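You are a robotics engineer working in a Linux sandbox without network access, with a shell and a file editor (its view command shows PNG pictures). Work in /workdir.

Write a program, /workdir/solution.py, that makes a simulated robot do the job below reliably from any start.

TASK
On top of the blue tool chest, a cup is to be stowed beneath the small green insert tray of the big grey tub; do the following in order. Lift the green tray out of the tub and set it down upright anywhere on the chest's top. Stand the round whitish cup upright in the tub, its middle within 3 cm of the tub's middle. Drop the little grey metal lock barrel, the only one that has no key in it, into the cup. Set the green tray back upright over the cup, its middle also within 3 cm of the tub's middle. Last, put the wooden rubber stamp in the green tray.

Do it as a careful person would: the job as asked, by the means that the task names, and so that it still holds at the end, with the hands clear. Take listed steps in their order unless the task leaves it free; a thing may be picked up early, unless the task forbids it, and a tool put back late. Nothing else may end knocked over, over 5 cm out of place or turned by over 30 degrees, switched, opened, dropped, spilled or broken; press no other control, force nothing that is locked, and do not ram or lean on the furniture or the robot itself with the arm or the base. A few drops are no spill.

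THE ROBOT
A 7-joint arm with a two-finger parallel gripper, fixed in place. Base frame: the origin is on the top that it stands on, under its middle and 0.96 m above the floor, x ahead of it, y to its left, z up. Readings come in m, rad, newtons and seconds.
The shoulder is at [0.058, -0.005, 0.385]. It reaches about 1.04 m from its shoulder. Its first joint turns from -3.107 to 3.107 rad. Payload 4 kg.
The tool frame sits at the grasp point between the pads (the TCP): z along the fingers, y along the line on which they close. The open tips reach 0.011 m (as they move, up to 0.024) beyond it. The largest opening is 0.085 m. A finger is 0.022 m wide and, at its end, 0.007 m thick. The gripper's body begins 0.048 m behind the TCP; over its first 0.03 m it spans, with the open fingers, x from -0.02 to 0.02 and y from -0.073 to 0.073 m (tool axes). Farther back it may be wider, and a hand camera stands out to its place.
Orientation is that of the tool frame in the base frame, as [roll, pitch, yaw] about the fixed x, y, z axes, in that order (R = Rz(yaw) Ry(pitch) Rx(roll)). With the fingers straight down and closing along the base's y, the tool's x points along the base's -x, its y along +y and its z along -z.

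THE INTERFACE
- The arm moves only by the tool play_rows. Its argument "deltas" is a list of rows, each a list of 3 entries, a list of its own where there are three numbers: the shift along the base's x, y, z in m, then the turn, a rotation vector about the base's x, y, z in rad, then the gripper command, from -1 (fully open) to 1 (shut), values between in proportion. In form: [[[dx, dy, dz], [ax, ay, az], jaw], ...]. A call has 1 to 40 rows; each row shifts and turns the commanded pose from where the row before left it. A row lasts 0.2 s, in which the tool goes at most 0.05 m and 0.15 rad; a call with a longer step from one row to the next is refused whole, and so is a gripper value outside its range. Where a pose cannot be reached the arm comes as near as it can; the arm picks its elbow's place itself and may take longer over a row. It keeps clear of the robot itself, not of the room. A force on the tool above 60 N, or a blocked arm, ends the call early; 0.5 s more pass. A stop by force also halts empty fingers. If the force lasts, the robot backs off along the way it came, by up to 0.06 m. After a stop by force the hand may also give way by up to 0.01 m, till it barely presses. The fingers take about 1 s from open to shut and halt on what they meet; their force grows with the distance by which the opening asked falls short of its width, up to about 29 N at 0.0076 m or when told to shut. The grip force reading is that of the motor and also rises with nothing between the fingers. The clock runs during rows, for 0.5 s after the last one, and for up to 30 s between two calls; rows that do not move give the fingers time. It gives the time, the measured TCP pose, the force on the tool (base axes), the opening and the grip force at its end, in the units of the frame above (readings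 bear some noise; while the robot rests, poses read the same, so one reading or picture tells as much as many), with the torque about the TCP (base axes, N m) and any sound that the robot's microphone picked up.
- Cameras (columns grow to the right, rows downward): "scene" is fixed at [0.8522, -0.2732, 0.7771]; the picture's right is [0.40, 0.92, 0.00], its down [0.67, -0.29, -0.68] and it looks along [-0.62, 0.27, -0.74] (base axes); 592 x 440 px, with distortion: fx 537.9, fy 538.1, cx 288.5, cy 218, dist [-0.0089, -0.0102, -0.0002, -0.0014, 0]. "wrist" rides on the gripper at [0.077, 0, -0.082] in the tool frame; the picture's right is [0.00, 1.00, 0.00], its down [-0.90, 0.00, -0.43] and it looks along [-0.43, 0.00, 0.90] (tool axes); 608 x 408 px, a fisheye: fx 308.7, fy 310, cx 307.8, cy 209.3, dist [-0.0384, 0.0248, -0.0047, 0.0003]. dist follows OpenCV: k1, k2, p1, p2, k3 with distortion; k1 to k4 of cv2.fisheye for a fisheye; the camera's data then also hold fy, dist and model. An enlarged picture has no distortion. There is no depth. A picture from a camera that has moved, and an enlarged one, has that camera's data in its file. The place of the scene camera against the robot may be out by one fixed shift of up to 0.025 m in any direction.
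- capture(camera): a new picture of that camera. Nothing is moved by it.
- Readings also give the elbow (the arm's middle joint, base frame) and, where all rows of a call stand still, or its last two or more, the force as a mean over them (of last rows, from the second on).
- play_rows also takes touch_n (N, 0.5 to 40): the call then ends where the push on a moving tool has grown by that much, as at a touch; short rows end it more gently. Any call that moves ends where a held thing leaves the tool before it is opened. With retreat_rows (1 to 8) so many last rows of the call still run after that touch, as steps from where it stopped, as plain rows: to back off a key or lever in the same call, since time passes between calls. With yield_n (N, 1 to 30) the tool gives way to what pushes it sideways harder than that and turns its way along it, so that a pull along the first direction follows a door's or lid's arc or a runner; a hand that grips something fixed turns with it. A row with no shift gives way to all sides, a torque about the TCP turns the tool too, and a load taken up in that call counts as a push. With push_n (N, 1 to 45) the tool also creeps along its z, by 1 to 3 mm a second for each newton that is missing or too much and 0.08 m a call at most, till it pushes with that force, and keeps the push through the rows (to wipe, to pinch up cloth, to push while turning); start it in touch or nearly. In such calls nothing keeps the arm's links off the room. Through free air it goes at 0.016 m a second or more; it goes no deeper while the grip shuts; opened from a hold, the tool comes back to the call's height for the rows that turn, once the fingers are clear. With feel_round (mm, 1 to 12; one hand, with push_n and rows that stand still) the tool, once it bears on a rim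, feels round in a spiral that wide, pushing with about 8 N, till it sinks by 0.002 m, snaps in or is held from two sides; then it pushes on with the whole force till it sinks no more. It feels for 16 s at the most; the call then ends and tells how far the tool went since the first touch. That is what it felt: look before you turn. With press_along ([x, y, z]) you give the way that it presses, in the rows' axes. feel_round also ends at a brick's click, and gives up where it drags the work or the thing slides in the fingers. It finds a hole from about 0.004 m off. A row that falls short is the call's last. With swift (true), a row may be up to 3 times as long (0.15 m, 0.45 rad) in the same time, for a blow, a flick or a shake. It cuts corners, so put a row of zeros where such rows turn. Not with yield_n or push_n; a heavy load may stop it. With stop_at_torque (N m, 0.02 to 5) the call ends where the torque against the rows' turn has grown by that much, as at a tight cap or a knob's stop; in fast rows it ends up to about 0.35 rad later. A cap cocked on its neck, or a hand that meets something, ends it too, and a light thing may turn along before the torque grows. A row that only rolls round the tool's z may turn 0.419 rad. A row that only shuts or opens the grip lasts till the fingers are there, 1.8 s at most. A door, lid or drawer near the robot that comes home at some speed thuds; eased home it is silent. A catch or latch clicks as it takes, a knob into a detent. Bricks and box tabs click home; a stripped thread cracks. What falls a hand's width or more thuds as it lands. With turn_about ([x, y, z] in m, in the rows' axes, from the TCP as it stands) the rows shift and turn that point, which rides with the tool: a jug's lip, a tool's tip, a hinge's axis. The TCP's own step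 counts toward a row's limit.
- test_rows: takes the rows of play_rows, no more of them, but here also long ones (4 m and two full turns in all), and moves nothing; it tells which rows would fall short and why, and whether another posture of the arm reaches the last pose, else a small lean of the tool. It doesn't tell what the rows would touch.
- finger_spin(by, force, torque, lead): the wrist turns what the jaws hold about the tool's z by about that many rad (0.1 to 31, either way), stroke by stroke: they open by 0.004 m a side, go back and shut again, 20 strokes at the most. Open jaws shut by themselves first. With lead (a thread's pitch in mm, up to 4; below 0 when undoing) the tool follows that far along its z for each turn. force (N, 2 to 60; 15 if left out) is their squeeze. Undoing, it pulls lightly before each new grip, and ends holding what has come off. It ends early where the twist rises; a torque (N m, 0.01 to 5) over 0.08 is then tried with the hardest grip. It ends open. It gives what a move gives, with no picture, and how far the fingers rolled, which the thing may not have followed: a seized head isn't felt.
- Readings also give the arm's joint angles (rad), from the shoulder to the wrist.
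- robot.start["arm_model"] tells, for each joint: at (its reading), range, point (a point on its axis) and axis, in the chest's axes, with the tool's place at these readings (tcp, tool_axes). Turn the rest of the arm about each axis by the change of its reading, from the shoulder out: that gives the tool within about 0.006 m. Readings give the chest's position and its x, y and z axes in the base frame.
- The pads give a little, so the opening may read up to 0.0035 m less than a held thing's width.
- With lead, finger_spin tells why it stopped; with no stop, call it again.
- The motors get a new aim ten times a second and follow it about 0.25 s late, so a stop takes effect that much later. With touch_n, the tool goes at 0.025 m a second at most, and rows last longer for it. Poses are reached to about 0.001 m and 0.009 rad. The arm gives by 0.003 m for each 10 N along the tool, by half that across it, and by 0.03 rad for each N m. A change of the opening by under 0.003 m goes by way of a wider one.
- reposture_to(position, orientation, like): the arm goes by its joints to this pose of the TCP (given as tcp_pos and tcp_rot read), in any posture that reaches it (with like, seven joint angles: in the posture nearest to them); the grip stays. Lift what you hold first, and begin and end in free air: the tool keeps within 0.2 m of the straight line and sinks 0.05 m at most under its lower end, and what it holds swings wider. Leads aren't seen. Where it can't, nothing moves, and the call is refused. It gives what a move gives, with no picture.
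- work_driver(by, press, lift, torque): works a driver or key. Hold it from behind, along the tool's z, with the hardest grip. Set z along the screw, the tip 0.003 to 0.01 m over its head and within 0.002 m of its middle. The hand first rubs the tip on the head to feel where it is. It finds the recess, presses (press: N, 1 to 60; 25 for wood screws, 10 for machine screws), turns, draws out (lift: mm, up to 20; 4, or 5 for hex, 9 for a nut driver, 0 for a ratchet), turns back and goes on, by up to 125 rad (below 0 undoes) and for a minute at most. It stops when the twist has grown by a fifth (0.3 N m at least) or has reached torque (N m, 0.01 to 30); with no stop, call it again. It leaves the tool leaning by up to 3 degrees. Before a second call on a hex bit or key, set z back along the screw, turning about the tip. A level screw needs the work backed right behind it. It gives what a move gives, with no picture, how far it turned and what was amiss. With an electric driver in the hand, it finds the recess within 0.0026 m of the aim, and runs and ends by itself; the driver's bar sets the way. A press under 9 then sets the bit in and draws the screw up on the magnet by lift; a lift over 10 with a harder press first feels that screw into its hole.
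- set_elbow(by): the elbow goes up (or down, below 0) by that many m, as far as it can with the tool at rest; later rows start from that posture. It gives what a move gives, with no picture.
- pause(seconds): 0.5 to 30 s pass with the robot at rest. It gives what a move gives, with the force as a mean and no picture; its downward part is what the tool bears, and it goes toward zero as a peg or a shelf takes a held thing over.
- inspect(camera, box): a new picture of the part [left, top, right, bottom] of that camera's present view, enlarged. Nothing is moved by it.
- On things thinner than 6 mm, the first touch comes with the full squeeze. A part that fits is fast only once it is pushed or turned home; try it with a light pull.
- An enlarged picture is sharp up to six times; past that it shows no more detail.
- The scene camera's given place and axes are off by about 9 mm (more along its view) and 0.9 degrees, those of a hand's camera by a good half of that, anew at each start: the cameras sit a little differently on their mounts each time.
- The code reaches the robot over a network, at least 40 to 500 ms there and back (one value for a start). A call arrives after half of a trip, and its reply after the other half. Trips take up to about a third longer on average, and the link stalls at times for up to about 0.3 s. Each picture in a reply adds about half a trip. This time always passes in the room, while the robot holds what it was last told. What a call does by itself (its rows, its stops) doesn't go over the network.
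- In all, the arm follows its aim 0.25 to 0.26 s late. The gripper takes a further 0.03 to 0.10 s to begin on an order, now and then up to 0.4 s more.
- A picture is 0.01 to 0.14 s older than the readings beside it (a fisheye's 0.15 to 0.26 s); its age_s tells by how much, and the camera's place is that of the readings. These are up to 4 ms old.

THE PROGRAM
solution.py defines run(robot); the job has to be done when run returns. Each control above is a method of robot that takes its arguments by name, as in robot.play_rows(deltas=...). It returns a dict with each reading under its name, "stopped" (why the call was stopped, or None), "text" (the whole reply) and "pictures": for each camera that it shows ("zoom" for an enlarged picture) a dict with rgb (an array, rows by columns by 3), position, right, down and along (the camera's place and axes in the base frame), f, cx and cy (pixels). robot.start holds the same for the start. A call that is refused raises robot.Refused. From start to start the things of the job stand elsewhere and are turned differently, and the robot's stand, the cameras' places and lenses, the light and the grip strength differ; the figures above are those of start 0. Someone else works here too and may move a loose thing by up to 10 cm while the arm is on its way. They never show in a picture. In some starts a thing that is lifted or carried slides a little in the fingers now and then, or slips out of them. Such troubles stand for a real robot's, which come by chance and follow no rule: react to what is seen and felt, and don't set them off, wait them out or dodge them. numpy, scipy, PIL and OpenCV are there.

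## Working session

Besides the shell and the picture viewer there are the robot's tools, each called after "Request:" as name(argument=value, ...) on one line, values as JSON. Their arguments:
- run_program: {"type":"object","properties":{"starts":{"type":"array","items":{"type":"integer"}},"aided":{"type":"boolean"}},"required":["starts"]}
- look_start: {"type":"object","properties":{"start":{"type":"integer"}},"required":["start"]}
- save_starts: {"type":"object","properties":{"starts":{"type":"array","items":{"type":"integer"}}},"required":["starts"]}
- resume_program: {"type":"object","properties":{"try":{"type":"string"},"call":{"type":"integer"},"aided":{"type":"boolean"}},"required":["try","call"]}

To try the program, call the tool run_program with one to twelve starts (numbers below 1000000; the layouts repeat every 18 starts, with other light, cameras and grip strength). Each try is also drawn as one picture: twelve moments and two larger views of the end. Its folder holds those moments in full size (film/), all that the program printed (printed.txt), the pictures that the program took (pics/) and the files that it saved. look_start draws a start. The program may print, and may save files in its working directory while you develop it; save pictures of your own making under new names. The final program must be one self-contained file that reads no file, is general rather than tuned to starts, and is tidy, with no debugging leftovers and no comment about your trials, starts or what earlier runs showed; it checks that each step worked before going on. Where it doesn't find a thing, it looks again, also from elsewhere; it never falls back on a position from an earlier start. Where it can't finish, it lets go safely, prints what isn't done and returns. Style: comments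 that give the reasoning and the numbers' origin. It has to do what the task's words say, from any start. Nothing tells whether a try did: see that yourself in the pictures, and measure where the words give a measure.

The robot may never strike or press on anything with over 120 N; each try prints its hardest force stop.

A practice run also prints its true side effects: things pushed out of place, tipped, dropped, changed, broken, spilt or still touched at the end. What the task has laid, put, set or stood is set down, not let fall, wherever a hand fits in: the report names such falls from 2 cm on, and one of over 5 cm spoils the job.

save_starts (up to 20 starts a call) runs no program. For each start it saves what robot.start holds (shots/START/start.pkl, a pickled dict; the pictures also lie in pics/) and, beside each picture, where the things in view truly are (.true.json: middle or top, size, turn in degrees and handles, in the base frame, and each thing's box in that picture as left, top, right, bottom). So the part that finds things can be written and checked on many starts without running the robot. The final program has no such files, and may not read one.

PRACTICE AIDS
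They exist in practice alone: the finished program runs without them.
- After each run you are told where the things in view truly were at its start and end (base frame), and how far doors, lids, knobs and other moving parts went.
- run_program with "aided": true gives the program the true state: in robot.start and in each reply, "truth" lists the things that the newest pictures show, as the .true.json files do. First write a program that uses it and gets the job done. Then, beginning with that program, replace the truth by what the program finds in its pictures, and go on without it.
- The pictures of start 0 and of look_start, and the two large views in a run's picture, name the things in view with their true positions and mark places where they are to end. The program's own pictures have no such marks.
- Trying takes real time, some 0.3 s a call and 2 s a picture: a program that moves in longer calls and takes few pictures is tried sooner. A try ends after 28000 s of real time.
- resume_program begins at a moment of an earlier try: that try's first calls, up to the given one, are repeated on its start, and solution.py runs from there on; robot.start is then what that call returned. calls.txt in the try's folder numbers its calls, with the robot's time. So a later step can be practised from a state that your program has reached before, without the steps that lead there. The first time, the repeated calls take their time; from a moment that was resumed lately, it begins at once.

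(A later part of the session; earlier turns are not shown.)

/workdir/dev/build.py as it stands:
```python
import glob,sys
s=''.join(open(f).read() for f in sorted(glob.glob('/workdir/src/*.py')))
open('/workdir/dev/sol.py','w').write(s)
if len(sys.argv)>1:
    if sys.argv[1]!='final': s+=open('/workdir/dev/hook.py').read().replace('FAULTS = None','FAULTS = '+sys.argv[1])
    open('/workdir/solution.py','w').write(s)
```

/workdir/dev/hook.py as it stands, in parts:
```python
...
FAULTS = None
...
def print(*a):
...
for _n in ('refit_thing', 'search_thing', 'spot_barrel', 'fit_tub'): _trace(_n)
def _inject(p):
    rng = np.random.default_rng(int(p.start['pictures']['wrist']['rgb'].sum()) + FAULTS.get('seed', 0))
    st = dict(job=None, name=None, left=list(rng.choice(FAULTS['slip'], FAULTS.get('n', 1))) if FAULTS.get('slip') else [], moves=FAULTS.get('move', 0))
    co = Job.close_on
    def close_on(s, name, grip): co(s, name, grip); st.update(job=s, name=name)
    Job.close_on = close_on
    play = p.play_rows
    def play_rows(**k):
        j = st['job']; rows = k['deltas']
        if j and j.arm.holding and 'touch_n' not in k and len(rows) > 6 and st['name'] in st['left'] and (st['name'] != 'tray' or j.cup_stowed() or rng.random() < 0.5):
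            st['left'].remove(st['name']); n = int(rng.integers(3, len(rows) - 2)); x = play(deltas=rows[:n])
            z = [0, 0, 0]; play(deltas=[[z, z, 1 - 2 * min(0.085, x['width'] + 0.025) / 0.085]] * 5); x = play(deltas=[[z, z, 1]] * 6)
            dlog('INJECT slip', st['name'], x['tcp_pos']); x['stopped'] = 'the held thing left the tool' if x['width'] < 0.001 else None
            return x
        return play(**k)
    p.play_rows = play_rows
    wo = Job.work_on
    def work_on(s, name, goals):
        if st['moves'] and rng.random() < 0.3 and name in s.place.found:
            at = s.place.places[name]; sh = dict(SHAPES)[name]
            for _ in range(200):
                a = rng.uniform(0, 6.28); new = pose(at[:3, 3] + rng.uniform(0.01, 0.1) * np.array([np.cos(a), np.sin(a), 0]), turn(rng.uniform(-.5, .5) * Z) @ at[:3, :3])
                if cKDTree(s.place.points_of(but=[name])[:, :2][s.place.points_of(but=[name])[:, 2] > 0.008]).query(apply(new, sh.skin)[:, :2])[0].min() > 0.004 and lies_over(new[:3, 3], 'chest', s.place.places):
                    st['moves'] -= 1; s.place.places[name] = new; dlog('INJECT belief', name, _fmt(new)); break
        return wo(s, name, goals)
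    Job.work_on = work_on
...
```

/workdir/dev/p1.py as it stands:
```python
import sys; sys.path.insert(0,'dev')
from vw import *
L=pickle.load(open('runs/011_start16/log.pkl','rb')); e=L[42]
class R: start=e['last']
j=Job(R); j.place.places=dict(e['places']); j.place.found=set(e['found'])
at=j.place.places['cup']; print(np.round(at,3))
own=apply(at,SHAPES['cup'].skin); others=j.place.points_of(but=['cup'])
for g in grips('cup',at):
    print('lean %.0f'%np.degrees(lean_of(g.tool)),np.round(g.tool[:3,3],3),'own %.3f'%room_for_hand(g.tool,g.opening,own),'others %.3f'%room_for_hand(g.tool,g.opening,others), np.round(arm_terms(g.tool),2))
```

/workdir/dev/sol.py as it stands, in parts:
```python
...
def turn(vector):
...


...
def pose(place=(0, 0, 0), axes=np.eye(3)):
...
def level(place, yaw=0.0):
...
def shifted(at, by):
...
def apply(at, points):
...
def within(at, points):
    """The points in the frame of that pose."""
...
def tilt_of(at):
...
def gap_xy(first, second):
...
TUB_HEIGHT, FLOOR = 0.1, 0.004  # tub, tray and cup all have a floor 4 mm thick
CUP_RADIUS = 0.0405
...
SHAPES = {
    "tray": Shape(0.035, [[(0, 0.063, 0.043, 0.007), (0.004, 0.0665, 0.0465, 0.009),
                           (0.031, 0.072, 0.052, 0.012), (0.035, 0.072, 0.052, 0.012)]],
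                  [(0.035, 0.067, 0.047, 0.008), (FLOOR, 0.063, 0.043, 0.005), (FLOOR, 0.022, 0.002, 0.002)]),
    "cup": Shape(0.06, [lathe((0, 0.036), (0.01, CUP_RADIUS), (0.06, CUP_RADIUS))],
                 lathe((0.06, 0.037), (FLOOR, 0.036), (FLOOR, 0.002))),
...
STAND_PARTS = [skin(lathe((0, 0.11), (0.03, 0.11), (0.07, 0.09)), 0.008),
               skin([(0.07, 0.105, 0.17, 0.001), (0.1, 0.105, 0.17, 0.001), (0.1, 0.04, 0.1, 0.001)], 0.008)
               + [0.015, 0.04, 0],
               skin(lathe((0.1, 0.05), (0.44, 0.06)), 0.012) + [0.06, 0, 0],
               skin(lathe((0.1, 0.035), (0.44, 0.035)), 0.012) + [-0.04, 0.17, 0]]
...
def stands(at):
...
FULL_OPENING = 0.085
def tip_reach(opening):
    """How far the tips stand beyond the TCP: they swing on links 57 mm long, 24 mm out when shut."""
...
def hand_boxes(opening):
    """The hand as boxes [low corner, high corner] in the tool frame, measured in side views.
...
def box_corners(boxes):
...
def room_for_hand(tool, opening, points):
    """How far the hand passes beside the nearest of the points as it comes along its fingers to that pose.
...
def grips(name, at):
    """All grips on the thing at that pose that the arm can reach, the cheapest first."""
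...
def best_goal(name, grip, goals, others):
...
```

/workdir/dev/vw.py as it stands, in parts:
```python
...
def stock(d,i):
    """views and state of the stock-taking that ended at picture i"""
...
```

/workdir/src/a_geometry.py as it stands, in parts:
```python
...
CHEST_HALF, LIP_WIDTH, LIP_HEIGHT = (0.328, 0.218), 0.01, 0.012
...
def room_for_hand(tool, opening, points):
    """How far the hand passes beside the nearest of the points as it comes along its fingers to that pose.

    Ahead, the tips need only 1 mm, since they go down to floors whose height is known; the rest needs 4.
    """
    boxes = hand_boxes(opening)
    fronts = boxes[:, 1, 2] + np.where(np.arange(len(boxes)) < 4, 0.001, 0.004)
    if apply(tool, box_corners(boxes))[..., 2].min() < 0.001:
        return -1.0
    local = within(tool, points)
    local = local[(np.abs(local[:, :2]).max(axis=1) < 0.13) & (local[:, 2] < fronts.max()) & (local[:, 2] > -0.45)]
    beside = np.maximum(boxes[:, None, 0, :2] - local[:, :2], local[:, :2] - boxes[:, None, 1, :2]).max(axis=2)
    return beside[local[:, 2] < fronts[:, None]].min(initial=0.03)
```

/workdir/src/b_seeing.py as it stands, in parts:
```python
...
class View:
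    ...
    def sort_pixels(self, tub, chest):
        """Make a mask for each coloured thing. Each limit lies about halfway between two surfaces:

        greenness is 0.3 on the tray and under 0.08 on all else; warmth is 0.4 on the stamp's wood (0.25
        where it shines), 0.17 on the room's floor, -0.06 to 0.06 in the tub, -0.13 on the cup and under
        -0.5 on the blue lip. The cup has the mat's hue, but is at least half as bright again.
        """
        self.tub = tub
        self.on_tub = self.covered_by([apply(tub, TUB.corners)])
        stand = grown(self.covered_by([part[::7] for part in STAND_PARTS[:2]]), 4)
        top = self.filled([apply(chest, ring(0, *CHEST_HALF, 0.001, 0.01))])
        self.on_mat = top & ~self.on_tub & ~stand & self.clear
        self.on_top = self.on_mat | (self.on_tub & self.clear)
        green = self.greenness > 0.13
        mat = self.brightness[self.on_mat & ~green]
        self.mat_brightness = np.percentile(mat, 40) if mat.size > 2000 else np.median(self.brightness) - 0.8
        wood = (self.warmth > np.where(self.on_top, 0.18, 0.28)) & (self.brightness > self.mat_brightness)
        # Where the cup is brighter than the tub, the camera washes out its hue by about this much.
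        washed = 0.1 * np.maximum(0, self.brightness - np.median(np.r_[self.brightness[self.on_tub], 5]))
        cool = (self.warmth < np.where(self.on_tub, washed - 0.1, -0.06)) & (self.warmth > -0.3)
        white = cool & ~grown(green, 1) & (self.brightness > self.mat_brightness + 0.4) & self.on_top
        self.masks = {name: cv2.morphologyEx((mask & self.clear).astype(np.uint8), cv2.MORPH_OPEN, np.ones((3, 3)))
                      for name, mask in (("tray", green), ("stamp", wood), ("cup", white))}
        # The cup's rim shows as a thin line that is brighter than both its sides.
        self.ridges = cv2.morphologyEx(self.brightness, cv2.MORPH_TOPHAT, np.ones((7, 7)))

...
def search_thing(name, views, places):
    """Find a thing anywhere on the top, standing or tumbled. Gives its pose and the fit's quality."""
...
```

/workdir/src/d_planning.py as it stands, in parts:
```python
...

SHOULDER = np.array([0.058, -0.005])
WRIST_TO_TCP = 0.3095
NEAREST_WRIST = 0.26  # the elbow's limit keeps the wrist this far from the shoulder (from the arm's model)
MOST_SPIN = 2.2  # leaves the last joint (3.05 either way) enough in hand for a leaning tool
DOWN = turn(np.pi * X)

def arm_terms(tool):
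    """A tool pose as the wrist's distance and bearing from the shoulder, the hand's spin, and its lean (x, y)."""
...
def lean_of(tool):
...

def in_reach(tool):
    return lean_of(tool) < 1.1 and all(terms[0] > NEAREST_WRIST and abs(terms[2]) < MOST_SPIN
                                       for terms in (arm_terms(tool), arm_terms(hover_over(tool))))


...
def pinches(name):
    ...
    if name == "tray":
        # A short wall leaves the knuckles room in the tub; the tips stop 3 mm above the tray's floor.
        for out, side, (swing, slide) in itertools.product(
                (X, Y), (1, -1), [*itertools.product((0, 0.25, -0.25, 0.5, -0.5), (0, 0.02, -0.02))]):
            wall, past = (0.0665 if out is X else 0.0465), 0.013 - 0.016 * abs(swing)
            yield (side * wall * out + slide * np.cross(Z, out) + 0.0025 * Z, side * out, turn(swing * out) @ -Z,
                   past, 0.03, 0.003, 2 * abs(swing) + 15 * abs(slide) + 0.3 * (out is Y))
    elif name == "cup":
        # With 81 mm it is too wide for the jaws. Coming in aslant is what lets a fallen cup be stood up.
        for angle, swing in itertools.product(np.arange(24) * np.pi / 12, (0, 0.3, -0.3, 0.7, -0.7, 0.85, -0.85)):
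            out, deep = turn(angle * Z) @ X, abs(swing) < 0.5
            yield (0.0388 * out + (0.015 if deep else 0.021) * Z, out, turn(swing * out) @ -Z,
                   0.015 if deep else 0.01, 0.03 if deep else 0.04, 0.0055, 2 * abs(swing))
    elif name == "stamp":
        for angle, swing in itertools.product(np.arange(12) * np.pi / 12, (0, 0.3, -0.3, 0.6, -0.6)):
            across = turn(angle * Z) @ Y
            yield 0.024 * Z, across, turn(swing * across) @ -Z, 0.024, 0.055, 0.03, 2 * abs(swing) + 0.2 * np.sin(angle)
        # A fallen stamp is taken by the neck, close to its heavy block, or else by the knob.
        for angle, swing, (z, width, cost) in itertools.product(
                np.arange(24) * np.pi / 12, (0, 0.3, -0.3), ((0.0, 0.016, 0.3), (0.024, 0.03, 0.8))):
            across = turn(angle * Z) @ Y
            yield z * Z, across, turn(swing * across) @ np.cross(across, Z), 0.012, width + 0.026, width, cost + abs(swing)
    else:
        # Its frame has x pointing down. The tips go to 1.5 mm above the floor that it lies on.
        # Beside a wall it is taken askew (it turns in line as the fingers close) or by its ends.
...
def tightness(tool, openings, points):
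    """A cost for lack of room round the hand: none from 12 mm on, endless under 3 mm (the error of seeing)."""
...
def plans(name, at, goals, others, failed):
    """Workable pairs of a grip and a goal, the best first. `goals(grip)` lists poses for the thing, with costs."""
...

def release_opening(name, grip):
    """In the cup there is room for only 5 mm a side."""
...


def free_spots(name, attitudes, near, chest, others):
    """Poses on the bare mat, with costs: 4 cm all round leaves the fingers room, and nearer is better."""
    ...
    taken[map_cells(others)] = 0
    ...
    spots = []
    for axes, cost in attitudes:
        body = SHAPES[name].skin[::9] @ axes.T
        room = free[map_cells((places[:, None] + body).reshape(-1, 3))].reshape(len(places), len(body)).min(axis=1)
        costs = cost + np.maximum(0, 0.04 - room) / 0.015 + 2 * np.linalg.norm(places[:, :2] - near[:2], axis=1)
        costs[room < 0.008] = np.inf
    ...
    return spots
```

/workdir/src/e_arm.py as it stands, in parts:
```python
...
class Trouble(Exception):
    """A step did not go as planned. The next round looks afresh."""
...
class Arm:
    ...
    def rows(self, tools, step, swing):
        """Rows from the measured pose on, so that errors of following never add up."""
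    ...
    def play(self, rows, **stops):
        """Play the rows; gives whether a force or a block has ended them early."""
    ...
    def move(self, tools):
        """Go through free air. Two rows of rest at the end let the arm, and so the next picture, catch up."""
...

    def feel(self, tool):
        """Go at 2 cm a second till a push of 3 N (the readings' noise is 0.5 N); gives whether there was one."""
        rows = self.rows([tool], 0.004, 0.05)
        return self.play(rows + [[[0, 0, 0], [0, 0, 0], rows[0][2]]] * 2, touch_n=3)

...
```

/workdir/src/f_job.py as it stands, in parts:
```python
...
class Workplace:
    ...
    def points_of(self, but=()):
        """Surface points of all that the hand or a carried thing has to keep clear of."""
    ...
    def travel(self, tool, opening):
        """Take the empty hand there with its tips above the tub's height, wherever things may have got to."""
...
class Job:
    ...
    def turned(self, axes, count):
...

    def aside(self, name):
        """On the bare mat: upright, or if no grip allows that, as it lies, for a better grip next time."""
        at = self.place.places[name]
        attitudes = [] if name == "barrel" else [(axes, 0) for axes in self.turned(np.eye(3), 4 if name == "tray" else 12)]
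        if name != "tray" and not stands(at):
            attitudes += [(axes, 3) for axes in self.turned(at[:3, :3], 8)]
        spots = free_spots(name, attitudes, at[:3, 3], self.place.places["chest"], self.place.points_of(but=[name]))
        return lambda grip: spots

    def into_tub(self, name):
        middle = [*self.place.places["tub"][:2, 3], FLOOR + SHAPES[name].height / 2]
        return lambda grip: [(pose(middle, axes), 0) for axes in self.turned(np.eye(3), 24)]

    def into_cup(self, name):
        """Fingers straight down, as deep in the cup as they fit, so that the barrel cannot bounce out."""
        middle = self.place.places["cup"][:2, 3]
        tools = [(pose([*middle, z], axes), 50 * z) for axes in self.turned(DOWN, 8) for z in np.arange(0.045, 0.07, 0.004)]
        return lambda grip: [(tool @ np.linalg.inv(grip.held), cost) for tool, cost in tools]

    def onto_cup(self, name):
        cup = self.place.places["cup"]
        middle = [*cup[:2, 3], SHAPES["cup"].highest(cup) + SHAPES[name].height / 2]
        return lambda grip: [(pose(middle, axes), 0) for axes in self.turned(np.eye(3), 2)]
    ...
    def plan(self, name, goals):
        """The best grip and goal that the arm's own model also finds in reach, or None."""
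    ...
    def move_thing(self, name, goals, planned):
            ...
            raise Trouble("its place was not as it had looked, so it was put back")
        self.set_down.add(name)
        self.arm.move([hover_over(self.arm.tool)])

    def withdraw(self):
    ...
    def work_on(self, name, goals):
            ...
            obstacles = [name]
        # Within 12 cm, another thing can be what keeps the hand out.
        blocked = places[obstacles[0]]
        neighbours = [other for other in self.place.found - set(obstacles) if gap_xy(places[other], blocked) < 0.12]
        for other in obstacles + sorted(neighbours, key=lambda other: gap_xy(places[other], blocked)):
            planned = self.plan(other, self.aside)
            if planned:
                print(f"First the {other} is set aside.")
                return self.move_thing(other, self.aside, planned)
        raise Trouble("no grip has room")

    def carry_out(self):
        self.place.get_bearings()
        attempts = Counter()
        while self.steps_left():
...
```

```bash
cd /workdir && python3 - <<'EOF'
p='src/b_seeing.py'; s=open(p).read()
s=s.replace('''        washed = 0.1 * np.maximum(0, self.brightness - np.median(np.r_[self.brightness[self.on_tub], 5]))
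''','''        washed = 0.1 * np.maximum(0, self.brightness - np.median(self.brightness[self.on_tub])) if self.on_tub.any() else 0
''')
open(p,'w').write(s)
p='src/d_planning.py'; s=open(p).read()
s=s.replace('''SHOULDER = np.array([0.058, -0.005])
WRIST_TO_TCP = 0.3095
NEAREST_WRIST = 0.26  # the elbow's limit keeps the wrist this far from the shoulder (from the arm's model)
MOST_SPIN = 2.2  # leaves the last joint (3.05 either way) enough in hand for a leaning tool
''','''# From the arm's model.
SHOULDER, SHOULDER_HEIGHT = np.array([0.058, -0.005]), 0.385
UPPER_ARM, FOREARM, WRIST_TO_TCP = 0.4207, 0.3143, 0.3095
NEAREST_WRIST = 0.26  # the elbow's limit keeps the wrist this far from the shoulder
MOST_BEND = 1.9  # the wrist bends by 2.04 at the most
MOST_SPIN = 2.2  # leaves the last joint (3.05 either way) enough in hand for a leaning tool
''')
s=s.replace('''def in_reach(tool):
    return lean_of(tool) < 1.1 and all(terms[0] > NEAREST_WRIST and abs(terms[2]) < MOST_SPIN
                                       for terms in (arm_terms(tool), arm_terms(hover_over(tool))))
''','''def wrist_bend(tool):
    """The angle between forearm and hand when the elbow is up; endless where the arm is too short."""
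    line = tool[:3, 3] - WRIST_TO_TCP * tool[:3, 2] - [*SHOULDER, SHOULDER_HEIGHT]
    length, pivot = np.linalg.norm(line), np.cross(Z, line)
    cosine = (FOREARM ** 2 + length ** 2 - UPPER_ARM ** 2) / (2 * FOREARM * length)
    if abs(cosine) > 0.97:
        return np.inf
    return np.arccos(turn(np.arccos(cosine) * pivot / np.linalg.norm(pivot)) @ line @ tool[:3, 2] / length)


def in_reach(tool):
    """Whether the arm gets there and to the hover over it. Past 1.15 of lean the hand would drag on the top."""
    return lean_of(tool) < 1.15 and all(
        distance > NEAREST_WRIST and abs(spin) < MOST_SPIN and wrist_bend(at) < MOST_BEND
        for at in (tool, hover_over(tool)) for distance, _, spin, _, _ in [arm_terms(at)])
''')
old=s[s.index('''        # With 81 mm it is too wide'''):s.index('''    elif name == "stamp":''')]
new='''        # With 81 mm it is too wide for the jaws. Coming in aslant is what lets a fallen cup be stood up.
        for angle, swing in itertools.product(np.arange(24) * np.pi / 12, (0, 0.3, -0.3, 0.55, -0.55)):
            out = turn(angle * Z) @ X
            yield (0.0388 * out + (0.015 + 0.007 * abs(swing)) * Z, out, turn(swing * out) @ -Z,
                   0.015 - 0.005 * abs(swing), 0.03, 0.0055, 2 * abs(swing))
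        # Where there is no room before a fallen cup's mouth, it is carried off by its two ends.
        for angle, opening in itertools.product(np.arange(36) * np.pi / 18, (FULL_OPENING, 0.073)):
            out = turn(angle * Z) @ X
            yield 0.03 * out, Z, -out, 0.012, opening, 0.06, 30 * (FULL_OPENING - opening)
'''
s=s.replace(old,new)
open(p,'w').write(s)

p='src/f_job.py'; s=open(p).read()
a=s.index('    def aside(self, name):'); b=s.index('    def into_tub(self')
s=s[:a]+'''    def aside(self, name):
        """On the bare mat: upright, or if no grip allows that, as it lies, for a better grip next time."""
        at, chest, others = self.place.places[name], self.place.places["chest"], self.place.points_of(but=[name])
        spots = []
        if name != "barrel":
            spots += free_spots(name, self.turned(np.eye(3), 4 if name == "tray" else 12), at[:3, 3], chest, others)
        if name != "tray" and not stands(at):
            lying = free_spots(name, self.turned(at[:3, :3], 8), at[:3, 3], chest, others)
            spots += [(spot, cost + 3) for spot, cost in lying if name != "cup" or can_stand_up(name, spot, others)]
        return lambda grip: spots

'''+s[b:]
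open(p,'w').write(s)

p='src/d_planning.py'; s=open(p).read()
s=s.replace('''    for axes, cost in attitudes:
        body''','''    for axes in attitudes:
        body''').replace("costs = cost + np.maximum(0, 0.04 - room)","costs = np.maximum(0, 0.04 - room)")
s=s.replace('''def release_opening(name, grip):''','''def can_stand_up(name, at, others):
    """Whether a thing that lay there could be stood upright on the spot, with 8 mm of room for the hand."""
    upright = [(level([*at[:2, 3], SHAPES[name].height / 2], yaw), 0) for yaw in np.arange(12) * np.pi / 6]
    return any(room_for_hand(grip.tool, grip.opening, others) > 0.008
               for grip, _ in plans(name, at, lambda grip: upright, others, []))


def release_opening(name, grip):''')
open(p,'w').write(s)
EOF
python3 dev/build.py
cat > dev/p2.py <<'EOF'
import sys; sys.path.insert(0,'dev')
from vw import *
f=lambda at: f"{np.round(at[:3,3],3).tolist()} axis {np.round(at[:3,2],2).tolist()}"
name=sys.argv[1]
for a in sys.argv[2:]:
    d,i=a.split(':'); V,e,L=stock(d,int(i))
    class R: start=e['last']
    j=Job(R); j.arm.can_follow=lambda t:True; j.place.places=dict(e['places']); j.place.found=set(e['found'])|{name}
    j.place.places[name]=search_thing(name,V,e['places'])[0]; print(a,f(j.place.places[name]))
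    for k in range(3):
        t0=time.time(); r=j.plan(name,j.into_tub); w='tub'
        if not r: r=j.plan(name,j.aside); w='aside'
        print('   ',w,'%.0fs'%(time.time()-t0),r and f"w {r[0].width} o {r[0].opening} grip {f(r[0].tool)} bend {wrist_bend(r[0].tool):.2f} -> {f(r[1])} tool {np.round((r[1]@r[0].held)[:3,2],2)} bend {wrist_bend(r[1]@r[0].held):.2f}",flush=True)
        if not r or w=='tub': break
        j.place.places[name]=r[1]
EOF
export OMP_NUM_THREADS=1; python3 dev/p2.py cup 011_start15:33 011_start16:42 011_start17:37 011_start18:43 011_start20:38
```

```text
011_start15:33 [0.29, 0.037, 0.044] axis [-0.99, -0.17, 0.0]
    aside 6s None
011_start16:42 [0.455, -0.184, 0.04] axis [-0.08, -1.0, -0.0]
    aside 5s None
011_start17:37 [0.485, 0.103, 0.044] axis [-0.01, 1.0, 0.0]
    aside 6s None
011_start18:43 [0.489, 0.012, 0.051] axis [0.02, 0.7, 0.71]
    tub 1s w 0.0055 o 0.03 grip [0.459, 0.013, 0.085] axis [-0.02, -0.7, -0.71] bend 1.00 -> [0.394, 0.059, 0.034] axis [0.0, 0.0, 1.0] tool [ 0.  0. -1.] bend 0.02
011_start20:38 [0.48, 0.058, 0.044] axis [0.58, 0.81, 0.0]
    aside 8s None
```

```bash
cd /workdir && python3 dev/p1.py | head -12; cat > dev/p3.py <<'EOF'
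import sys; sys.path.insert(0,'dev')
from vw import *
for a in sys.argv[1:]:
    d,i=a.split(':'); V,e,L=stock(d,int(i))
    class R: start=e['last']
    j=Job(R); j.place.places=dict(e['places']); at=search_thing('cup',V,e['places'])[0]
    own=apply(at,SHAPES['cup'].skin); others=j.place.points_of(but=['cup']); print(a)
    for g in [g for g in grips('cup',at) if g.width>0.05 and lean_of(g.tool)<0.4][::2]:
        print('  lean %.0f'%np.degrees(lean_of(g.tool)),g.opening,np.round(g.tool[:3,3],3),'own %.3f'%room_for_hand(g.tool,g.opening,own),'others %.3f'%room_for_hand(g.tool,g.opening,others))
EOF
python3 dev/p3.py 011_start15:33 011_start17:37 011_start20:38
```

```text
[[ 0.998 -0.043 -0.044  0.455]
 [-0.046 -0.033 -0.998 -0.182]
 [ 0.042  0.999 -0.035  0.047]
 [ 0.     0.     0.     1.   ]]
lean 3 [ 0.454 -0.183  0.083] own 0.012 others 0.024 [ 0.43 -0.46  0.41  0.03 -0.04]
lean 8 [ 0.46  -0.184  0.083] own 0.012 others 0.019 [ 0.48 -0.41  0.37  0.04  0.13]
lean 13 [ 0.447 -0.183  0.083] own 0.012 others 0.030 [ 0.37 -0.52  0.47  0.02 -0.22]
lean 18 [ 0.466 -0.184  0.082] own 0.012 others 0.015 [ 0.54 -0.37  0.33  0.05  0.31]
lean 22 [ 0.441 -0.183  0.081] own 0.012 others 0.030 [ 0.32 -0.6   0.55  0.02 -0.39]
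lean 3 [ 0.454 -0.183  0.083] own 0.006 others 0.025 [ 0.43 -0.46  0.41  0.03 -0.04]
lean 28 [ 0.472 -0.184  0.079] own 0.012 others 0.012 [ 0.59 -0.34  0.3   0.05  0.48]
lean 8 [ 0.46  -0.184  0.083] own 0.006 others 0.020 [ 0.48 -0.41  0.37  0.04  0.13]
011_start15:33
  lean 20 0.085 [0.288 0.049 0.079] own 0.012 others -0.004
  lean 20 0.085 [0.292 0.024 0.079] own 0.012 others -0.011
  lean 20 0.073 [0.288 0.049 0.079] own 0.006 others -0.009
  lean 20 0.073 [0.292 0.024 0.079] own 0.006 others -0.016
011_start17:37
  lean 0 0.085 [0.485 0.103 0.081] own 0.012 others -0.005
  lean 10 0.085 [0.478 0.103 0.081] own 0.012 others -0.005
  lean 20 0.085 [0.472 0.103 0.079] own 0.012 others -0.011
  lean 10 0.073 [0.491 0.103 0.081] own 0.006 others -0.011
  lean 20 0.073 [0.497 0.103 0.079] own 0.006 others -0.015
011_start20:38
  lean 0 0.085 [0.48  0.058 0.081] own 0.012 others 0.014
  lean 10 0.085 [0.475 0.061 0.081] own 0.012 others 0.014
  lean 0 0.073 [0.48  0.058 0.081] own 0.006 others 0.016
  lean 20 0.085 [0.47  0.065 0.079] own 0.012 others 0.010
  lean 10 0.073 [0.475 0.061 0.081] own 0.006 others 0.018
  lean 20 0.073 [0.47  0.065 0.079] own 0.006 others 0.013
```

```bash
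cd /workdir && python3 - <<'EOF'
p='src/d_planning.py'; s=open(p).read()
old=s[s.index("        for angle, opening in itertools.product(np.arange(36)"):s.index('''    elif name == "stamp":''')]
new='''        for angle, (opening, shift) in itertools.product(
                np.arange(36) * np.pi / 18, ((FULL_OPENING, 0), (0.072, 0), (0.072, 0.003), (0.072, -0.003))):
            out = turn(angle * Z) @ X
            yield 0.032 * out + shift * Z, Z, -out, 0.007, opening, 0.06, 30 * (FULL_OPENING - opening + abs(shift))
'''
s=s.replace(old,new)
open(p,'w').write(s)
EOF
python3 dev/build.py; python3 dev/p1.py | grep -E "lean (5|6)" | head -8;  python3 dev/p3.py 011_start17:37 | head -8
python3 - <<'EOF'
import sys; sys.path.insert(0,'/workdir/dev')
from sol import *
np.set_printoptions(suppress=True,precision=2)
for yaw in range(0,360,45):
    at=pose([0.45,-0.17,0.0405],turn(np.radians(yaw)*Z)@turn(np.pi/2*Y)); own=apply(at,SHAPES['cup'].skin)
    G=[(g,room_for_hand(g.tool,g.opening,own)) for g in grips('cup',at) if g.width<0.01]
    upright = [(level([*at[:2, 3], 0.03], y), 0) for y in np.arange(12) * np.pi / 6]
    print(yaw,len(G),[(round(np.degrees(lean_of(g.tool))),round(r*1000),round(best_goal('cup',g,lambda g:upright,STAND_PARTS[0])[0],1)) for g,r in G[:6]])
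EOF
```

```text
lean 60 [ 0.415 -0.209  0.05 ] own -0.000 others 0.030 [ 0.58 -0.95 -0.64  1.05 -0.07]
lean 62 [ 0.415 -0.209  0.04 ] own -1.000 others -1.000 [ 0.56 -1.01 -0.44  1.06 -0.24]
lean 62 [ 0.489 -0.213  0.063] own 0.000 others 0.028 [ 0.6  -0.91 -0.54  1.06 -0.24]
lean 66 [ 0.418 -0.209  0.03 ] own -1.000 others -1.000 [ 0.54 -1.06 -0.24  1.07 -0.4 ]
lean 66 [ 0.483 -0.213  0.072] own -0.000 others 0.023 [ 0.57 -0.97 -0.33  1.07 -0.4 ]
011_start17:37
  lean 0 0.085 [0.485 0.103 0.088] own 0.012 others -0.005
  lean 10 0.085 [0.477 0.103 0.087] own 0.012 others -0.005
  lean 20 0.085 [0.47  0.103 0.085] own 0.012 others -0.005
  lean 0 0.072 [0.485 0.1   0.088] own 0.003 others 0.004
  lean 10 0.072 [0.492 0.103 0.087] own 0.006 others 0.001
  lean 10 0.072 [0.492 0.1   0.087] own 0.003 others 0.004
  lean 10 0.072 [0.477 0.1   0.087] own 0.003 others 0.004
0 0 []
45 6 [(58, 0, np.float64(0.1)), (60, -1000, np.float64(0.1)), (58, 0, np.float64(0.0)), (60, 0, np.float64(0.0)), (63, -1000, np.float64(0.1)), (63, 1, np.float64(0.0))]
90 16 [(58, 0, np.float64(0.0)), (60, -1000, np.float64(0.1)), (58, 0, np.float64(0.0)), (60, 0, np.float64(0.0)), (60, 0, np.float64(0.0)), (63, -1000, np.float64(0.0))]
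135 1 [(63, -1000, np.float64(0.0))]
180 3 [(60, 0, np.float64(0.0)), (63, -1000, np.float64(0.0)), (60, -1000, np.float64(0.0))]
225 16 [(58, 0, np.float64(0.0)), (60, -1000, np.float64(0.0)), (58, 0, np.float64(0.0)), (60, 0, np.float64(0.0)), (60, 0, np.float64(0.0)), (63, -1000, np.float64(0.1))]
270 5 [(58, 0, np.float64(0.1)), (60, -1000, np.float64(0.1)), (60, 0, np.float64(0.0)), (63, -1000, np.float64(0.1)), (63, 1, np.float64(0.1))]
315 0 []
```

```bash
cd /workdir && python3 - <<'EOF'
import sys; sys.path.insert(0,'/workdir/dev')
from sol import *
np.set_printoptions(suppress=True,precision=1)
at=pose([0.45,-0.17,0.0405],turn(np.radians(90)*Z)@turn(np.pi/2*Y)); own=apply(at,SHAPES['cup'].skin)
for g in [g for g in grips('cup',at) if g.width<0.01][:3]:
    boxes=hand_boxes(g.opening); fronts = boxes[:, 1, 2] + np.where(np.arange(len(boxes)) < 4, 0.001, 0.004); local=within(g.tool,own)
    beside = np.maximum(boxes[:, None, 0, :2] - local[:, :2], local[:, :2] - boxes[:, None, 1, :2]).max(axis=2); beside[local[:,2]>=fronts[:,None]]=1
    print(beside.min(1)*1000); b,k=np.unravel_index(beside.argmin(),beside.shape); print(b,local[k]*1000,within(at,own[k])*1000, boxes[b]*1000, apply(g.tool, box_corners(boxes))[..., 2].min(1)*1000)
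EOF
```

```text
[   4.4   13.4    7.4   15.4    0.5   27.4 1000.  1000.  1000.  1000.
 1000.  1000.  1000.  1000.  1000.  1000. ]
4 [-20.   17.8 -13.7] [-30.2  21.   30. ] [[-19.5  16.  -32.7]
 [ 19.5  48.  -16.7]] [ 25.   25.   30.7  30.7  38.7  38.7  47.1  47.1  52.3  52.3  58.1  54.6
  66.5 116.6   5.8  48.8]
[   4.9   13.5    7.    15.5    0.2   26.3 1000.  1000.  1000.  1000.
 1000.  1000.  1000.  1000.  1000.  1000. ]
4 [-18.7  15.8 -12.9] [-21.8  29.7  30. ] [[-19.5  16.  -32.7]
 [ 19.5  48.  -16.7]] [19.4  9.7 25.4 13.7 32.9 16.3 39.5 22.6 43.4 25.8 29.6 37.6 45.7 98.3
 -7.  26.3]
[  13.4    4.4   15.4    7.4   27.4    0.5 1000.  1000.  1000.  1000.
 1000.  1000.  1000.  1000.  1000.  1000. ]
5 [-20.  -17.8 -13.7] [-30.2 -21.   30. ] [[-19.5 -48.  -32.7]
 [ 19.5 -16.  -16.7]] [ 25.   25.   30.7  30.7  38.7  38.7  47.1  47.1  52.3  52.3  58.1  54.6
  66.5 116.6   5.8  48.8]
```

```bash
cd /workdir && python3 - <<'EOF'
import sys; sys.path.insert(0,'/workdir/dev')
from sol import *
own=SHAPES['cup'].skin
for swing in (0.3,0.45,0.55,0.65):
  o=[]
  for depth in (0.018,0.016,0.014,0.012):   # how deep the middle of the tip goes
    for op in (0.03,0.04):
      along=turn(swing*X)@-Z; axes=np.c_[np.cross(X,along),X,along]
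      tool=pose([0.0388,0,0.03-depth],axes)@pose(-tip_reach(0.0055)*Z)
      o.append((depth,op,round(room_for_hand(shifted(tool,Z),op,own+Z)*1000,1)))
  print(swing,o)
EOF
```

```text
0.3 [(0.018, 0.03, np.float64(5.4)), (0.018, 0.04, np.float64(8.2)), (0.016, 0.03, np.float64(6.0)), (0.016, 0.04, np.float64(8.8)), (0.014, 0.03, np.float64(6.5)), (0.014, 0.04, np.float64(9.4)), (0.012, 0.03, np.float64(7.1)), (0.012, 0.04, np.float64(9.9))]
0.45 [(0.018, 0.03, np.float64(4.3)), (0.018, 0.04, np.float64(6.8)), (0.016, 0.03, np.float64(5.1)), (0.016, 0.04, np.float64(7.5)), (0.014, 0.03, np.float64(5.3)), (0.014, 0.04, np.float64(7.6)), (0.012, 0.03, np.float64(5.4)), (0.012, 0.04, np.float64(7.6))]
0.55 [(0.018, 0.03, np.float64(2.6)), (0.018, 0.04, np.float64(4.7)), (0.016, 0.03, np.float64(2.6)), (0.016, 0.04, np.float64(4.9)), (0.014, 0.03, np.float64(3.5)), (0.014, 0.04, np.float64(6.0)), (0.012, 0.03, np.float64(4.6)), (0.012, 0.04, np.float64(7.0))]
0.65 [(0.018, 0.03, np.float64(-1.0)), (0.018, 0.04, np.float64(0.5)), (0.016, 0.03, np.float64(2.0)), (0.016, 0.04, np.float64(3.8)), (0.014, 0.03, np.float64(2.6)), (0.014, 0.04, np.float64(4.7)), (0.012, 0.03, np.float64(2.6)), (0.012, 0.04, np.float64(4.7))]
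```

```bash
cd /workdir && python3 - <<'EOF'
p='src/d_planning.py'; s=open(p).read()
old=s[s.index('''        for angle, swing in itertools.product(np.arange(24) * np.pi / 12, (0, 0.3, -0.3, 0.55'''):s.index('''        # Where there is no room before''')]
new='''        for angle, swing in itertools.product(np.arange(24) * np.pi / 12, (0, 0.3, -0.3, 0.55, -0.55)):
            out = turn(angle * Z) @ X
            z, past, opening = (0.015, 0.015, 0.03) if abs(swing) < 0.5 else (0.021, 0.007, 0.04)
            yield 0.0388 * out + z * Z, out, turn(swing * out) @ -Z, past, opening, 0.0055, 2 * abs(swing)
'''
s=s.replace(old,new)
open(p,'w').write(s)
p='src/a_geometry.py'; s=open(p).read()
old=s[s.index("    boxes = hand_boxes(opening)\n    fronts"):s.index("    local = within(tool, points)\n    local = local[")]
new='''    boxes = hand_boxes(opening)
    tips = np.arange(len(boxes)) < 4
    fronts = boxes[:, 1, 2] + np.where(tips, 0.001, 0.004)
    if np.any(apply(tool, box_corners(boxes))[..., 2].min(axis=1) < np.where(tips, 0.001, LIP_HEIGHT)):
        return -1.0
'''
s=s.replace(old,new)
open(p,'w').write(s)
EOF
python3 dev/build.py;  export OMP_NUM_THREADS=1; python3 dev/p2.py cup 011_start16:42 011_start17:37 011_start20:38; for s in 15 16 17 18 20; do grep -B1 "INJECT slip cup" runs/011_start$s/log.txt | cut -c1-60; grep -A3 "INJECT slip cup" runs/011_start$s/log.txt | grep "^  \[" | cut -c1-60; done; sed -n 44,50p runs/011_start20/calls.txt | cut -c1-100
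```

```text
011_start16:42 [0.455, -0.184, 0.04] axis [-0.08, -1.0, -0.0]
    tub 0s w 0.0055 o 0.04 grip [0.488, -0.222, 0.059] axis [0.2, 0.84, -0.5] bend 1.49 -> [0.395, 0.061, 0.034] axis [0.0, 0.0, 1.0] tool [ 0.14 -0.5  -0.85] bend 0.67
011_start17:37 [0.485, 0.103, 0.044] axis [-0.01, 1.0, 0.0]
    aside 11s None
011_start20:38 [0.48, 0.058, 0.044] axis [0.58, 0.81, 0.0]
    aside 15s w 0.06 o 0.085 grip [0.48, 0.058, 0.088] axis [0.0, 0.0, -1.0] bend 0.43 -> [0.43, -0.17, 0.04] axis [-0.99, -0.16, 0.0] tool [-0. -0. -1.] bend 0.37
    tub 1s w 0.0055 o 0.04 grip [0.39, -0.147, 0.067] axis [0.8, 0.4, -0.45] bend 1.08 -> [0.394, 0.06, 0.034] axis [0.0, 0.0, 1.0] tool [ 0.   -0.52 -0.85] bend 0.65
  [33] t95.0 rows 6 tcp [0.3758, -0.0243, 0.1349] [3.138, 0.
INJECT slip cup [0.3758, -0.0243, 0.1349]
  [34] t96.4 rows 4 tcp [0.3754, -0.0244, 0.1955] [3.14, 0.0
  [35] t103.2 rows 26 tcp [0.3951, -0.0175, 0.2787] [3.14, 0
  [33] t100.7 rows 6 tcp [0.4764, -0.0916, 0.1896] [3.14, -0
INJECT slip cup [0.4764, -0.0916, 0.1896]
  [34] t102.4 rows 4 tcp [0.4763, -0.0902, 0.2501] [3.14, -0
  [35] t107.6 rows 17 tcp [0.4001, -0.1378, 0.279] [-3.14, 0
  [46] t122.2 rows 6 tcp [0.4919, -0.0526, 0.188] [3.14, 0.0
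INJECT slip cup [0.4919, -0.0526, 0.188]
  [47] t123.7 rows 5 tcp [0.4932, -0.0528, 0.249] [3.138, -0
  [48] t129.3 rows 20 tcp [0.3941, -0.1398, 0.2804] [-3.136,
  [45] t128.9 rows 6 tcp [0.4512, -0.0107, 0.1789] [-3.141, 
INJECT slip cup [0.4512, -0.0107, 0.1789]
  [46] t130.4 rows 4 tcp [0.4518, -0.0106, 0.2382] [-3.141, 
  [47] t134.5 rows 11 tcp [0.3934, 0.0322, 0.2807] [3.138, 0
  [46] t113.6 rows 6 tcp [0.4536, -0.0286, 0.1894] [3.138, 0
INJECT slip cup [0.4536, -0.0286, 0.1894]
  [47] t115.2 rows 5 tcp [0.4544, -0.0288, 0.2497] [3.136, 0
  [48] t120.6 rows 19 tcp [0.3938, 0.0339, 0.2792] [-3.138, 
44 109.3 s play_rows
45 111.3 s play_rows
46 113.6 s play_rows
47 115.2 s play_rows
48 120.6 s play_rows
49 120.6 s capture
50 126.7 s play_rows
```

```bash
cd /workdir && python3 - <<'EOF'
p='src/d_planning.py'; s=open(p).read()
old=s[s.index('''        # With 81 mm it is too wide'''):s.index('''        for angle, (opening, shift) in itertools.product(
                np.arange(36)''')]
new='''        # With 81 mm it is too wide for the jaws, so it is taken by the wall, or by both ends if it has fallen.
        for angle, swing in itertools.product(np.arange(24) * np.pi / 12, (0, 0.3, -0.3)):
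            out = turn(angle * Z) @ X
            yield 0.0388 * out + 0.015 * Z, out, turn(swing * out) @ -Z, 0.015, 0.03, 0.0055, 2 * abs(swing)
'''
s=s.replace(old,new)
a=s.index('def can_stand_up'); b=s.index('def release_opening')
s=s[:a]+s[b:]
s+='''

def drag_plan(name, at, others):
    """For a fallen thing that no grip fits: where shut fingers can press on its top, and the way to draw it.

    It goes 3 cm, to where it has the most room; the cup along its axis, since it would roll from under them.
    """
    own, tree = apply(at, SHAPES[name].skin), cKDTree(others)
    flat = at[:3, 2] * [1, 1, 0]
    ways = [turn(angle * Z) @ flat / np.linalg.norm(flat) * 0.03
            for angle in ((0, np.pi) if name == "cup" else np.arange(12) * np.pi / 6)]
    way = max(ways, key=lambda way: np.minimum(tree.query(own[::5] + way)[0], 0.03).mean())
    middle = own[np.linalg.norm((own - at[:3, 3])[:, :2], axis=1) < 0.01]
    top = np.r_[at[:2, 3], middle[:, 2].max()]
    tools = [pose(top, turn(lean * np.cross(way, Z) / 0.03) @ turn(yaw * Z) @ DOWN) @ pose(-tip_reach(0) * Z)
             for lean in (0, -0.2, -0.4) for yaw in np.arange(12) * np.pi / 6]
    costs = [tightness(tool, (0,), others) + 3 * lean_of(tool) if in_reach(tool) else np.inf for tool in tools]
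    return (tools[np.argmin(costs)], way) if np.isfinite(min(costs)) else None
'''
open(p,'w').write(s)

p='src/f_job.py'; s=open(p).read()
s=s.replace('''            lying = free_spots(name, self.turned(at[:3, :3], 8), at[:3, 3], chest, others)
            spots += [(spot, cost + 3) for spot, cost in lying if name != "cup" or can_stand_up(name, spot, others)]
''','''            spots += [(spot, cost + 3)
                      for spot, cost in free_spots(name, self.turned(at[:3, :3], 8), at[:3, 3], chest, others)]
''')
a=s.index('    def into_tub(self'); b=s.index('    def into_cup(self')
s=s[:a]+'''    def into_tub(self, name):
        """Upright in the middle. Held by its ends, the cup is laid lengthwise instead, with room to tip it up."""
        middle = self.place.places["tub"][:3, 3] * [1, 1, 0]

        def goals(grip):
            if grip.width < CUP_RADIUS:
                return [(pose(middle + (FLOOR + SHAPES[name].height / 2) * Z, axes), 0)
                        for axes in self.turned(np.eye(3), 24)]
            lying = [axes @ grip.held[:3, :3].T for axes in self.turned(turn(np.pi / 2 * Z) @ DOWN, 2)]
            return [(pose(middle + (FLOOR + CUP_RADIUS) * Z + 0.04 * axes[:, 2], axes), 2) for axes in lying]
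        return goals

'''+s[b:]
s=s.replace('''        self.set_down.add(name)
        self.arm.move([hover_over(self.arm.tool)])
''','''        if goals == self.into_tub and not stands(goal):
            self.tip_up(goal[:3, 2], opening)
        else:
            self.set_down.add(name)
        self.arm.move([hover_over(self.arm.tool)])

    def tip_up(self, mouth, opening):
        """Hook the top of the lying cup's rim with the finger before it, and swing it up round the cup's foot.

        Its middle passes over that edge at 0.63 rad; from 0.9 it has only 2 cm to rock down on to its bottom.
        """
        height, lever = SHAPES["cup"].height, 0.055 * mouth + 2 * CUP_RADIUS * Z
        hooked = shifted(self.arm.tool, (height - opening) / 2 * mouth + (tip_reach(opening) - tip_reach(height) - 0.003) * Z)
        self.arm.feel(*(shifted(hooked, turn(angle * np.cross(mouth, Z)) @ lever - lever) for angle in np.linspace(0, 0.9, 10)))

    def drag(self, tool, way):
        """Press on a thing with shut fingers, just hard enough for them to take it along."""
        self.place.travel(hover_over(tool), 0)
        if not self.arm.feel(shifted(tool, -0.005 * Z)) or np.linalg.norm((self.arm.tool - tool)[:3, 3]) > 0.008:
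            raise Trouble("it was not under the fingers")
        self.arm.play(self.arm.rows([shifted(self.arm.tool, way)], 0.003, 0.05), push_n=3)
        self.arm.move([hover_over(self.arm.tool)])
''')
s=s.replace('''        # Within 12 cm, another thing can be what keeps the hand out.
        blocked = places[obstacles[0]]
        neighbours = [other for other in self.place.found - set(obstacles) if gap_xy(places[other], blocked) < 0.12]
        for other in obstacles + sorted(neighbours, key=lambda other: gap_xy(places[other], blocked)):
            planned = self.plan(other, self.aside)
            if planned:
                print(f"First the {other} is set aside.")
                return self.move_thing(other, self.aside, planned)
''','''        # Within 12 cm, another thing can be what keeps the hand out.
        blocked = places[obstacles[0]]
        neighbours = [other for other in self.place.found - set(obstacles) if gap_xy(places[other], blocked) < 0.12]
        for other in obstacles + sorted(neighbours, key=lambda other: gap_xy(places[other], blocked)):
            planned = self.plan(other, self.aside)
            if planned:
                print(f"First the {other} is set aside.")
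                return self.move_thing(other, self.aside, planned)
            planned = tilt_of(places[other]) > 1.2 and drag_plan(other, places[other], self.place.points_of(but=[other]))
            if planned:
                print(f"First the {other} is drawn clear.")
                return self.drag(*planned)
''')
open(p,'w').write(s)

p='src/e_arm.py'; s=open(p).read()
s=s.replace("def feel(self, tool):","def feel(self, *tools):").replace("rows = self.rows([tool], 0.004, 0.05)","rows = self.rows(list(tools), 0.004, 0.05)")
open(p,'w').write(s)

p='dev/hook.py'; s=open(p).read()
s=s.replace("def _inject(p):\n","""def _inject(p):
    if FAULTS.get('done'):
        ji = Job.__init__
        def init(s, r): ji(s, r); s.set_down |= set(FAULTS['done'])
        Job.__init__ = init; return
""")
open(p,'w').write(s)
EOF
python3 dev/build.py "dict(done=['tray'])";  export OMP_NUM_THREADS=1; python3 dev/p2.py cup 011_start15:33 011_start16:42 011_start17:37 011_start20:38
```

```text
011_start15:33 [0.29, 0.037, 0.044] axis [-0.99, -0.17, 0.0]
    aside 1s None
011_start16:42 [0.455, -0.184, 0.04] axis [-0.08, -1.0, -0.0]
    tub 0s w 0.06 o 0.085 grip [0.455, -0.184, 0.084] axis [0.0, 0.0, -1.0] bend 0.44 -> [0.435, 0.062, 0.045] axis [1.0, 0.01, 0.0] tool [ 0.  0. -1.] bend 0.32
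011_start17:37 [0.485, 0.103, 0.044] axis [-0.01, 1.0, 0.0]
    tub 0s w 0.06 o 0.072 grip [0.485, 0.1, 0.088] axis [-0.0, 0.0, -1.0] bend 0.46 -> [0.435, 0.06, 0.044] axis [1.0, -0.0, -0.0] tool [-0.  0. -1.] bend 0.31
011_start20:38 [0.48, 0.058, 0.044] axis [0.58, 0.81, 0.0]
    tub 1s w 0.06 o 0.085 grip [0.48, 0.058, 0.088] axis [0.0, 0.0, -1.0] bend 0.43 -> [0.434, 0.06, 0.044] axis [1.0, 0.0, -0.0] tool [-0. -0. -1.] bend 0.32
```

Request:
resume_program(try="011_start15", call=34, aided=true)

```text
start 15: the program ran to its end; ended at 370 s after 85 calls; force stops 0; side effects: spare pot tipped; picture: runs/012_start15/film.png
truly, at the start (base frame, m): parts tray middle [0.395, 0.01, 0.022], turned 180.0 degrees; tool chest top top [0.23, -0.09, 0.0], turned 180.0 degrees; spare pot middle [0.493, -0.173, 0.03], turned 126.0 degrees; key tote top [0.395, 0.01, 0.004], turned -90.0 degrees; torn-seal barrel middle [0.267, -0.271, 0.006], turned 177.0 degrees; rubber stamp middle [0.527, -0.277, 0.039], turned 109.0 degrees
truly, at the end (base frame, m): parts tray middle [0.372, -0.201, 0.018], turned 90.0 degrees; tool chest top top [0.23, -0.09, 0.0], turned 180.0 degrees; spare pot middle [0.287, -0.036, 0.044], turned 90.0 degrees; key tote top [0.395, 0.01, 0.004], turned -90.0 degrees; torn-seal barrel middle [0.267, -0.271, 0.006], turned 177.0 degrees; rubber stamp middle [0.527, -0.277, 0.039], turned 109.0 degrees; key tote middle [0.395, 0.01, 0.05], turned -90.0 degrees
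truly, parts that move: top tool chest drawer slides from 0 (shut) to 375 (open) mm: 0 at the start, 0 to 0 on the way, 0 at the end; second tool chest drawer slides from 0 (shut) to 375 (open) mm: 0 at the start, 0 to 0 on the way, 0 at the end; grease pump slides from 0 (shut) to 22 (open) mm: -0 at the start, -0 to -0 on the way, -0 at the end
First the cup is drawn clear.
First the cup is drawn clear.
First the cup is drawn clear.
First the cup is drawn clear.
First the cup is drawn clear.
First the cup is drawn clear.
Stopped: six attempts to stand the cup in the tub have failed. Not done: stand the cup in the tub; drop the barrel into the cup; set the tray over the cup; put the stamp in the tray.
```

```bash
cd /workdir && grep -E "^      cup|PRINT| T tcp|rows 10 " runs/012_start15/log.txt | cut -c1-190 | head -24; sed -n '/drawn clear/,+5p' runs/012_start15/log.txt | head -7 | cut -c1-260
```

```text
      cup [0.291, 0.037, 0.044] yaw -81 tilt 90  ERR [-1, -1, 0] true tilt 90
      cup [0.29, 0.037, 0.044] yaw -80 tilt 90  ERR [-2, -1, 0] true tilt 90
PRINT Step: stand the cup in the tub.
PRINT First the cup is drawn clear.
  [14] t144.9 rows 18 T tcp [0.296, 0.0378, 0.1096] [3.096, 0.201, -0.003] w 0.0 F [-0.5, 0.1, 0.0] stopped in row 16: the force on the tool changed by as much as was asked; the commanded po
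      cup [0.29, 0.036, 0.044] yaw -86 tilt 90  ERR [-1, -2, -1] true tilt 90
      cup [0.289, 0.037, 0.044] yaw -85 tilt 90  ERR [-2, -1, -1] true tilt 90
PRINT Step: stand the cup in the tub.
PRINT First the cup is drawn clear.
  [26] t184.4 rows 19 T tcp [0.2945, 0.0378, 0.1095] [3.122, 0.199, -0.003] w 0.0 F [0.6, 0.0, 1.1] stopped in row 17: the force on the tool changed by as much as was asked; the commanded po
  [27] t186.9 rows 10 tcp [0.3247, 0.0405, 0.1109] [3.122, 0.202, -0.002] w 0.0 F [-0.4, -0.7, 5.7]  
      cup [0.289, 0.024, 0.044] yaw -85 tilt 90  ERR [-1, -2, -1] true tilt 90
      cup [0.288, 0.025, 0.044] yaw -83 tilt 90  ERR [-2, -1, -1] true tilt 90
PRINT Step: stand the cup in the tub.
PRINT First the cup is drawn clear.
  [38] t223.4 rows 19 T tcp [0.2931, 0.0253, 0.1114] [3.115, 0.203, -0.006] w 0.0001 F [0.3, -0.5, 0.1] stopped in row 17: the force on the tool changed by as much as was asked; the commande
  [39] t225.9 rows 10 tcp [0.3242, 0.0288, 0.1123] [3.115, 0.204, -0.006] w 0.0001 F [-0.6, 0.4, 7.4]  
      cup [0.289, 0.011, 0.044] yaw -87 tilt 90  ERR [-1, -2, -1] true tilt 90
      cup [0.288, 0.012, 0.044] yaw -85 tilt 90  ERR [-2, -1, -1] true tilt 90
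PRINT Step: stand the cup in the tub.
PRINT First the cup is drawn clear.
  [50] t261.8 rows 19 T tcp [0.2941, 0.0128, 0.1096] [3.124, 0.202, -0.009] w 0.0 F [-0.6, 0.0, 0.7] stopped in row 17: the force on the tool changed by as much as was asked; the commanded p
  [51] t264.4 rows 10 tcp [0.3245, 0.0145, 0.1108] [3.124, 0.206, -0.009] w 0.0 F [-1.0, 0.7, 6.9]  
      cup [0.286, 0.028, 0.044] yaw -92 tilt 90  ERR [-2, -1, -1] true tilt 90
PRINT First the cup is drawn clear.
  [13] t141.0 rows 18 tcp [0.3063, 0.0392, 0.1659] [3.107, 0.194, -0.002] w 0.0 F [0.1, 0.2, -0.1]  
  [14] t144.9 rows 18 T tcp [0.296, 0.0378, 0.1096] [3.096, 0.201, -0.003] w 0.0 F [-0.5, 0.1, 0.0] stopped in row 16: the force on the tool changed by as much as was asked; the commanded pose now lies on the row's line, as far along as the tool got 
  [15] t147.6 rows 11 tcp [0.3259, 0.0429, 0.1106] [3.095, 0.203, -0.003] w 0.0 F [-0.2, -0.4, 6.9]  
  [16] t149.2 rows 5 tcp [0.338, 0.0461, 0.1681] [3.096, 0.201, -0.003] w 0.0 F [-0.2, 0.0, 0.1]  
  [17] t154.7 rows 20 tcp [0.3955, -0.0188, 0.2795] [-3.133, -0.003, 1.569] w 0.0854 F [0.7, 1.1, -0.2]  
PRINT First the cup is drawn clear.
```

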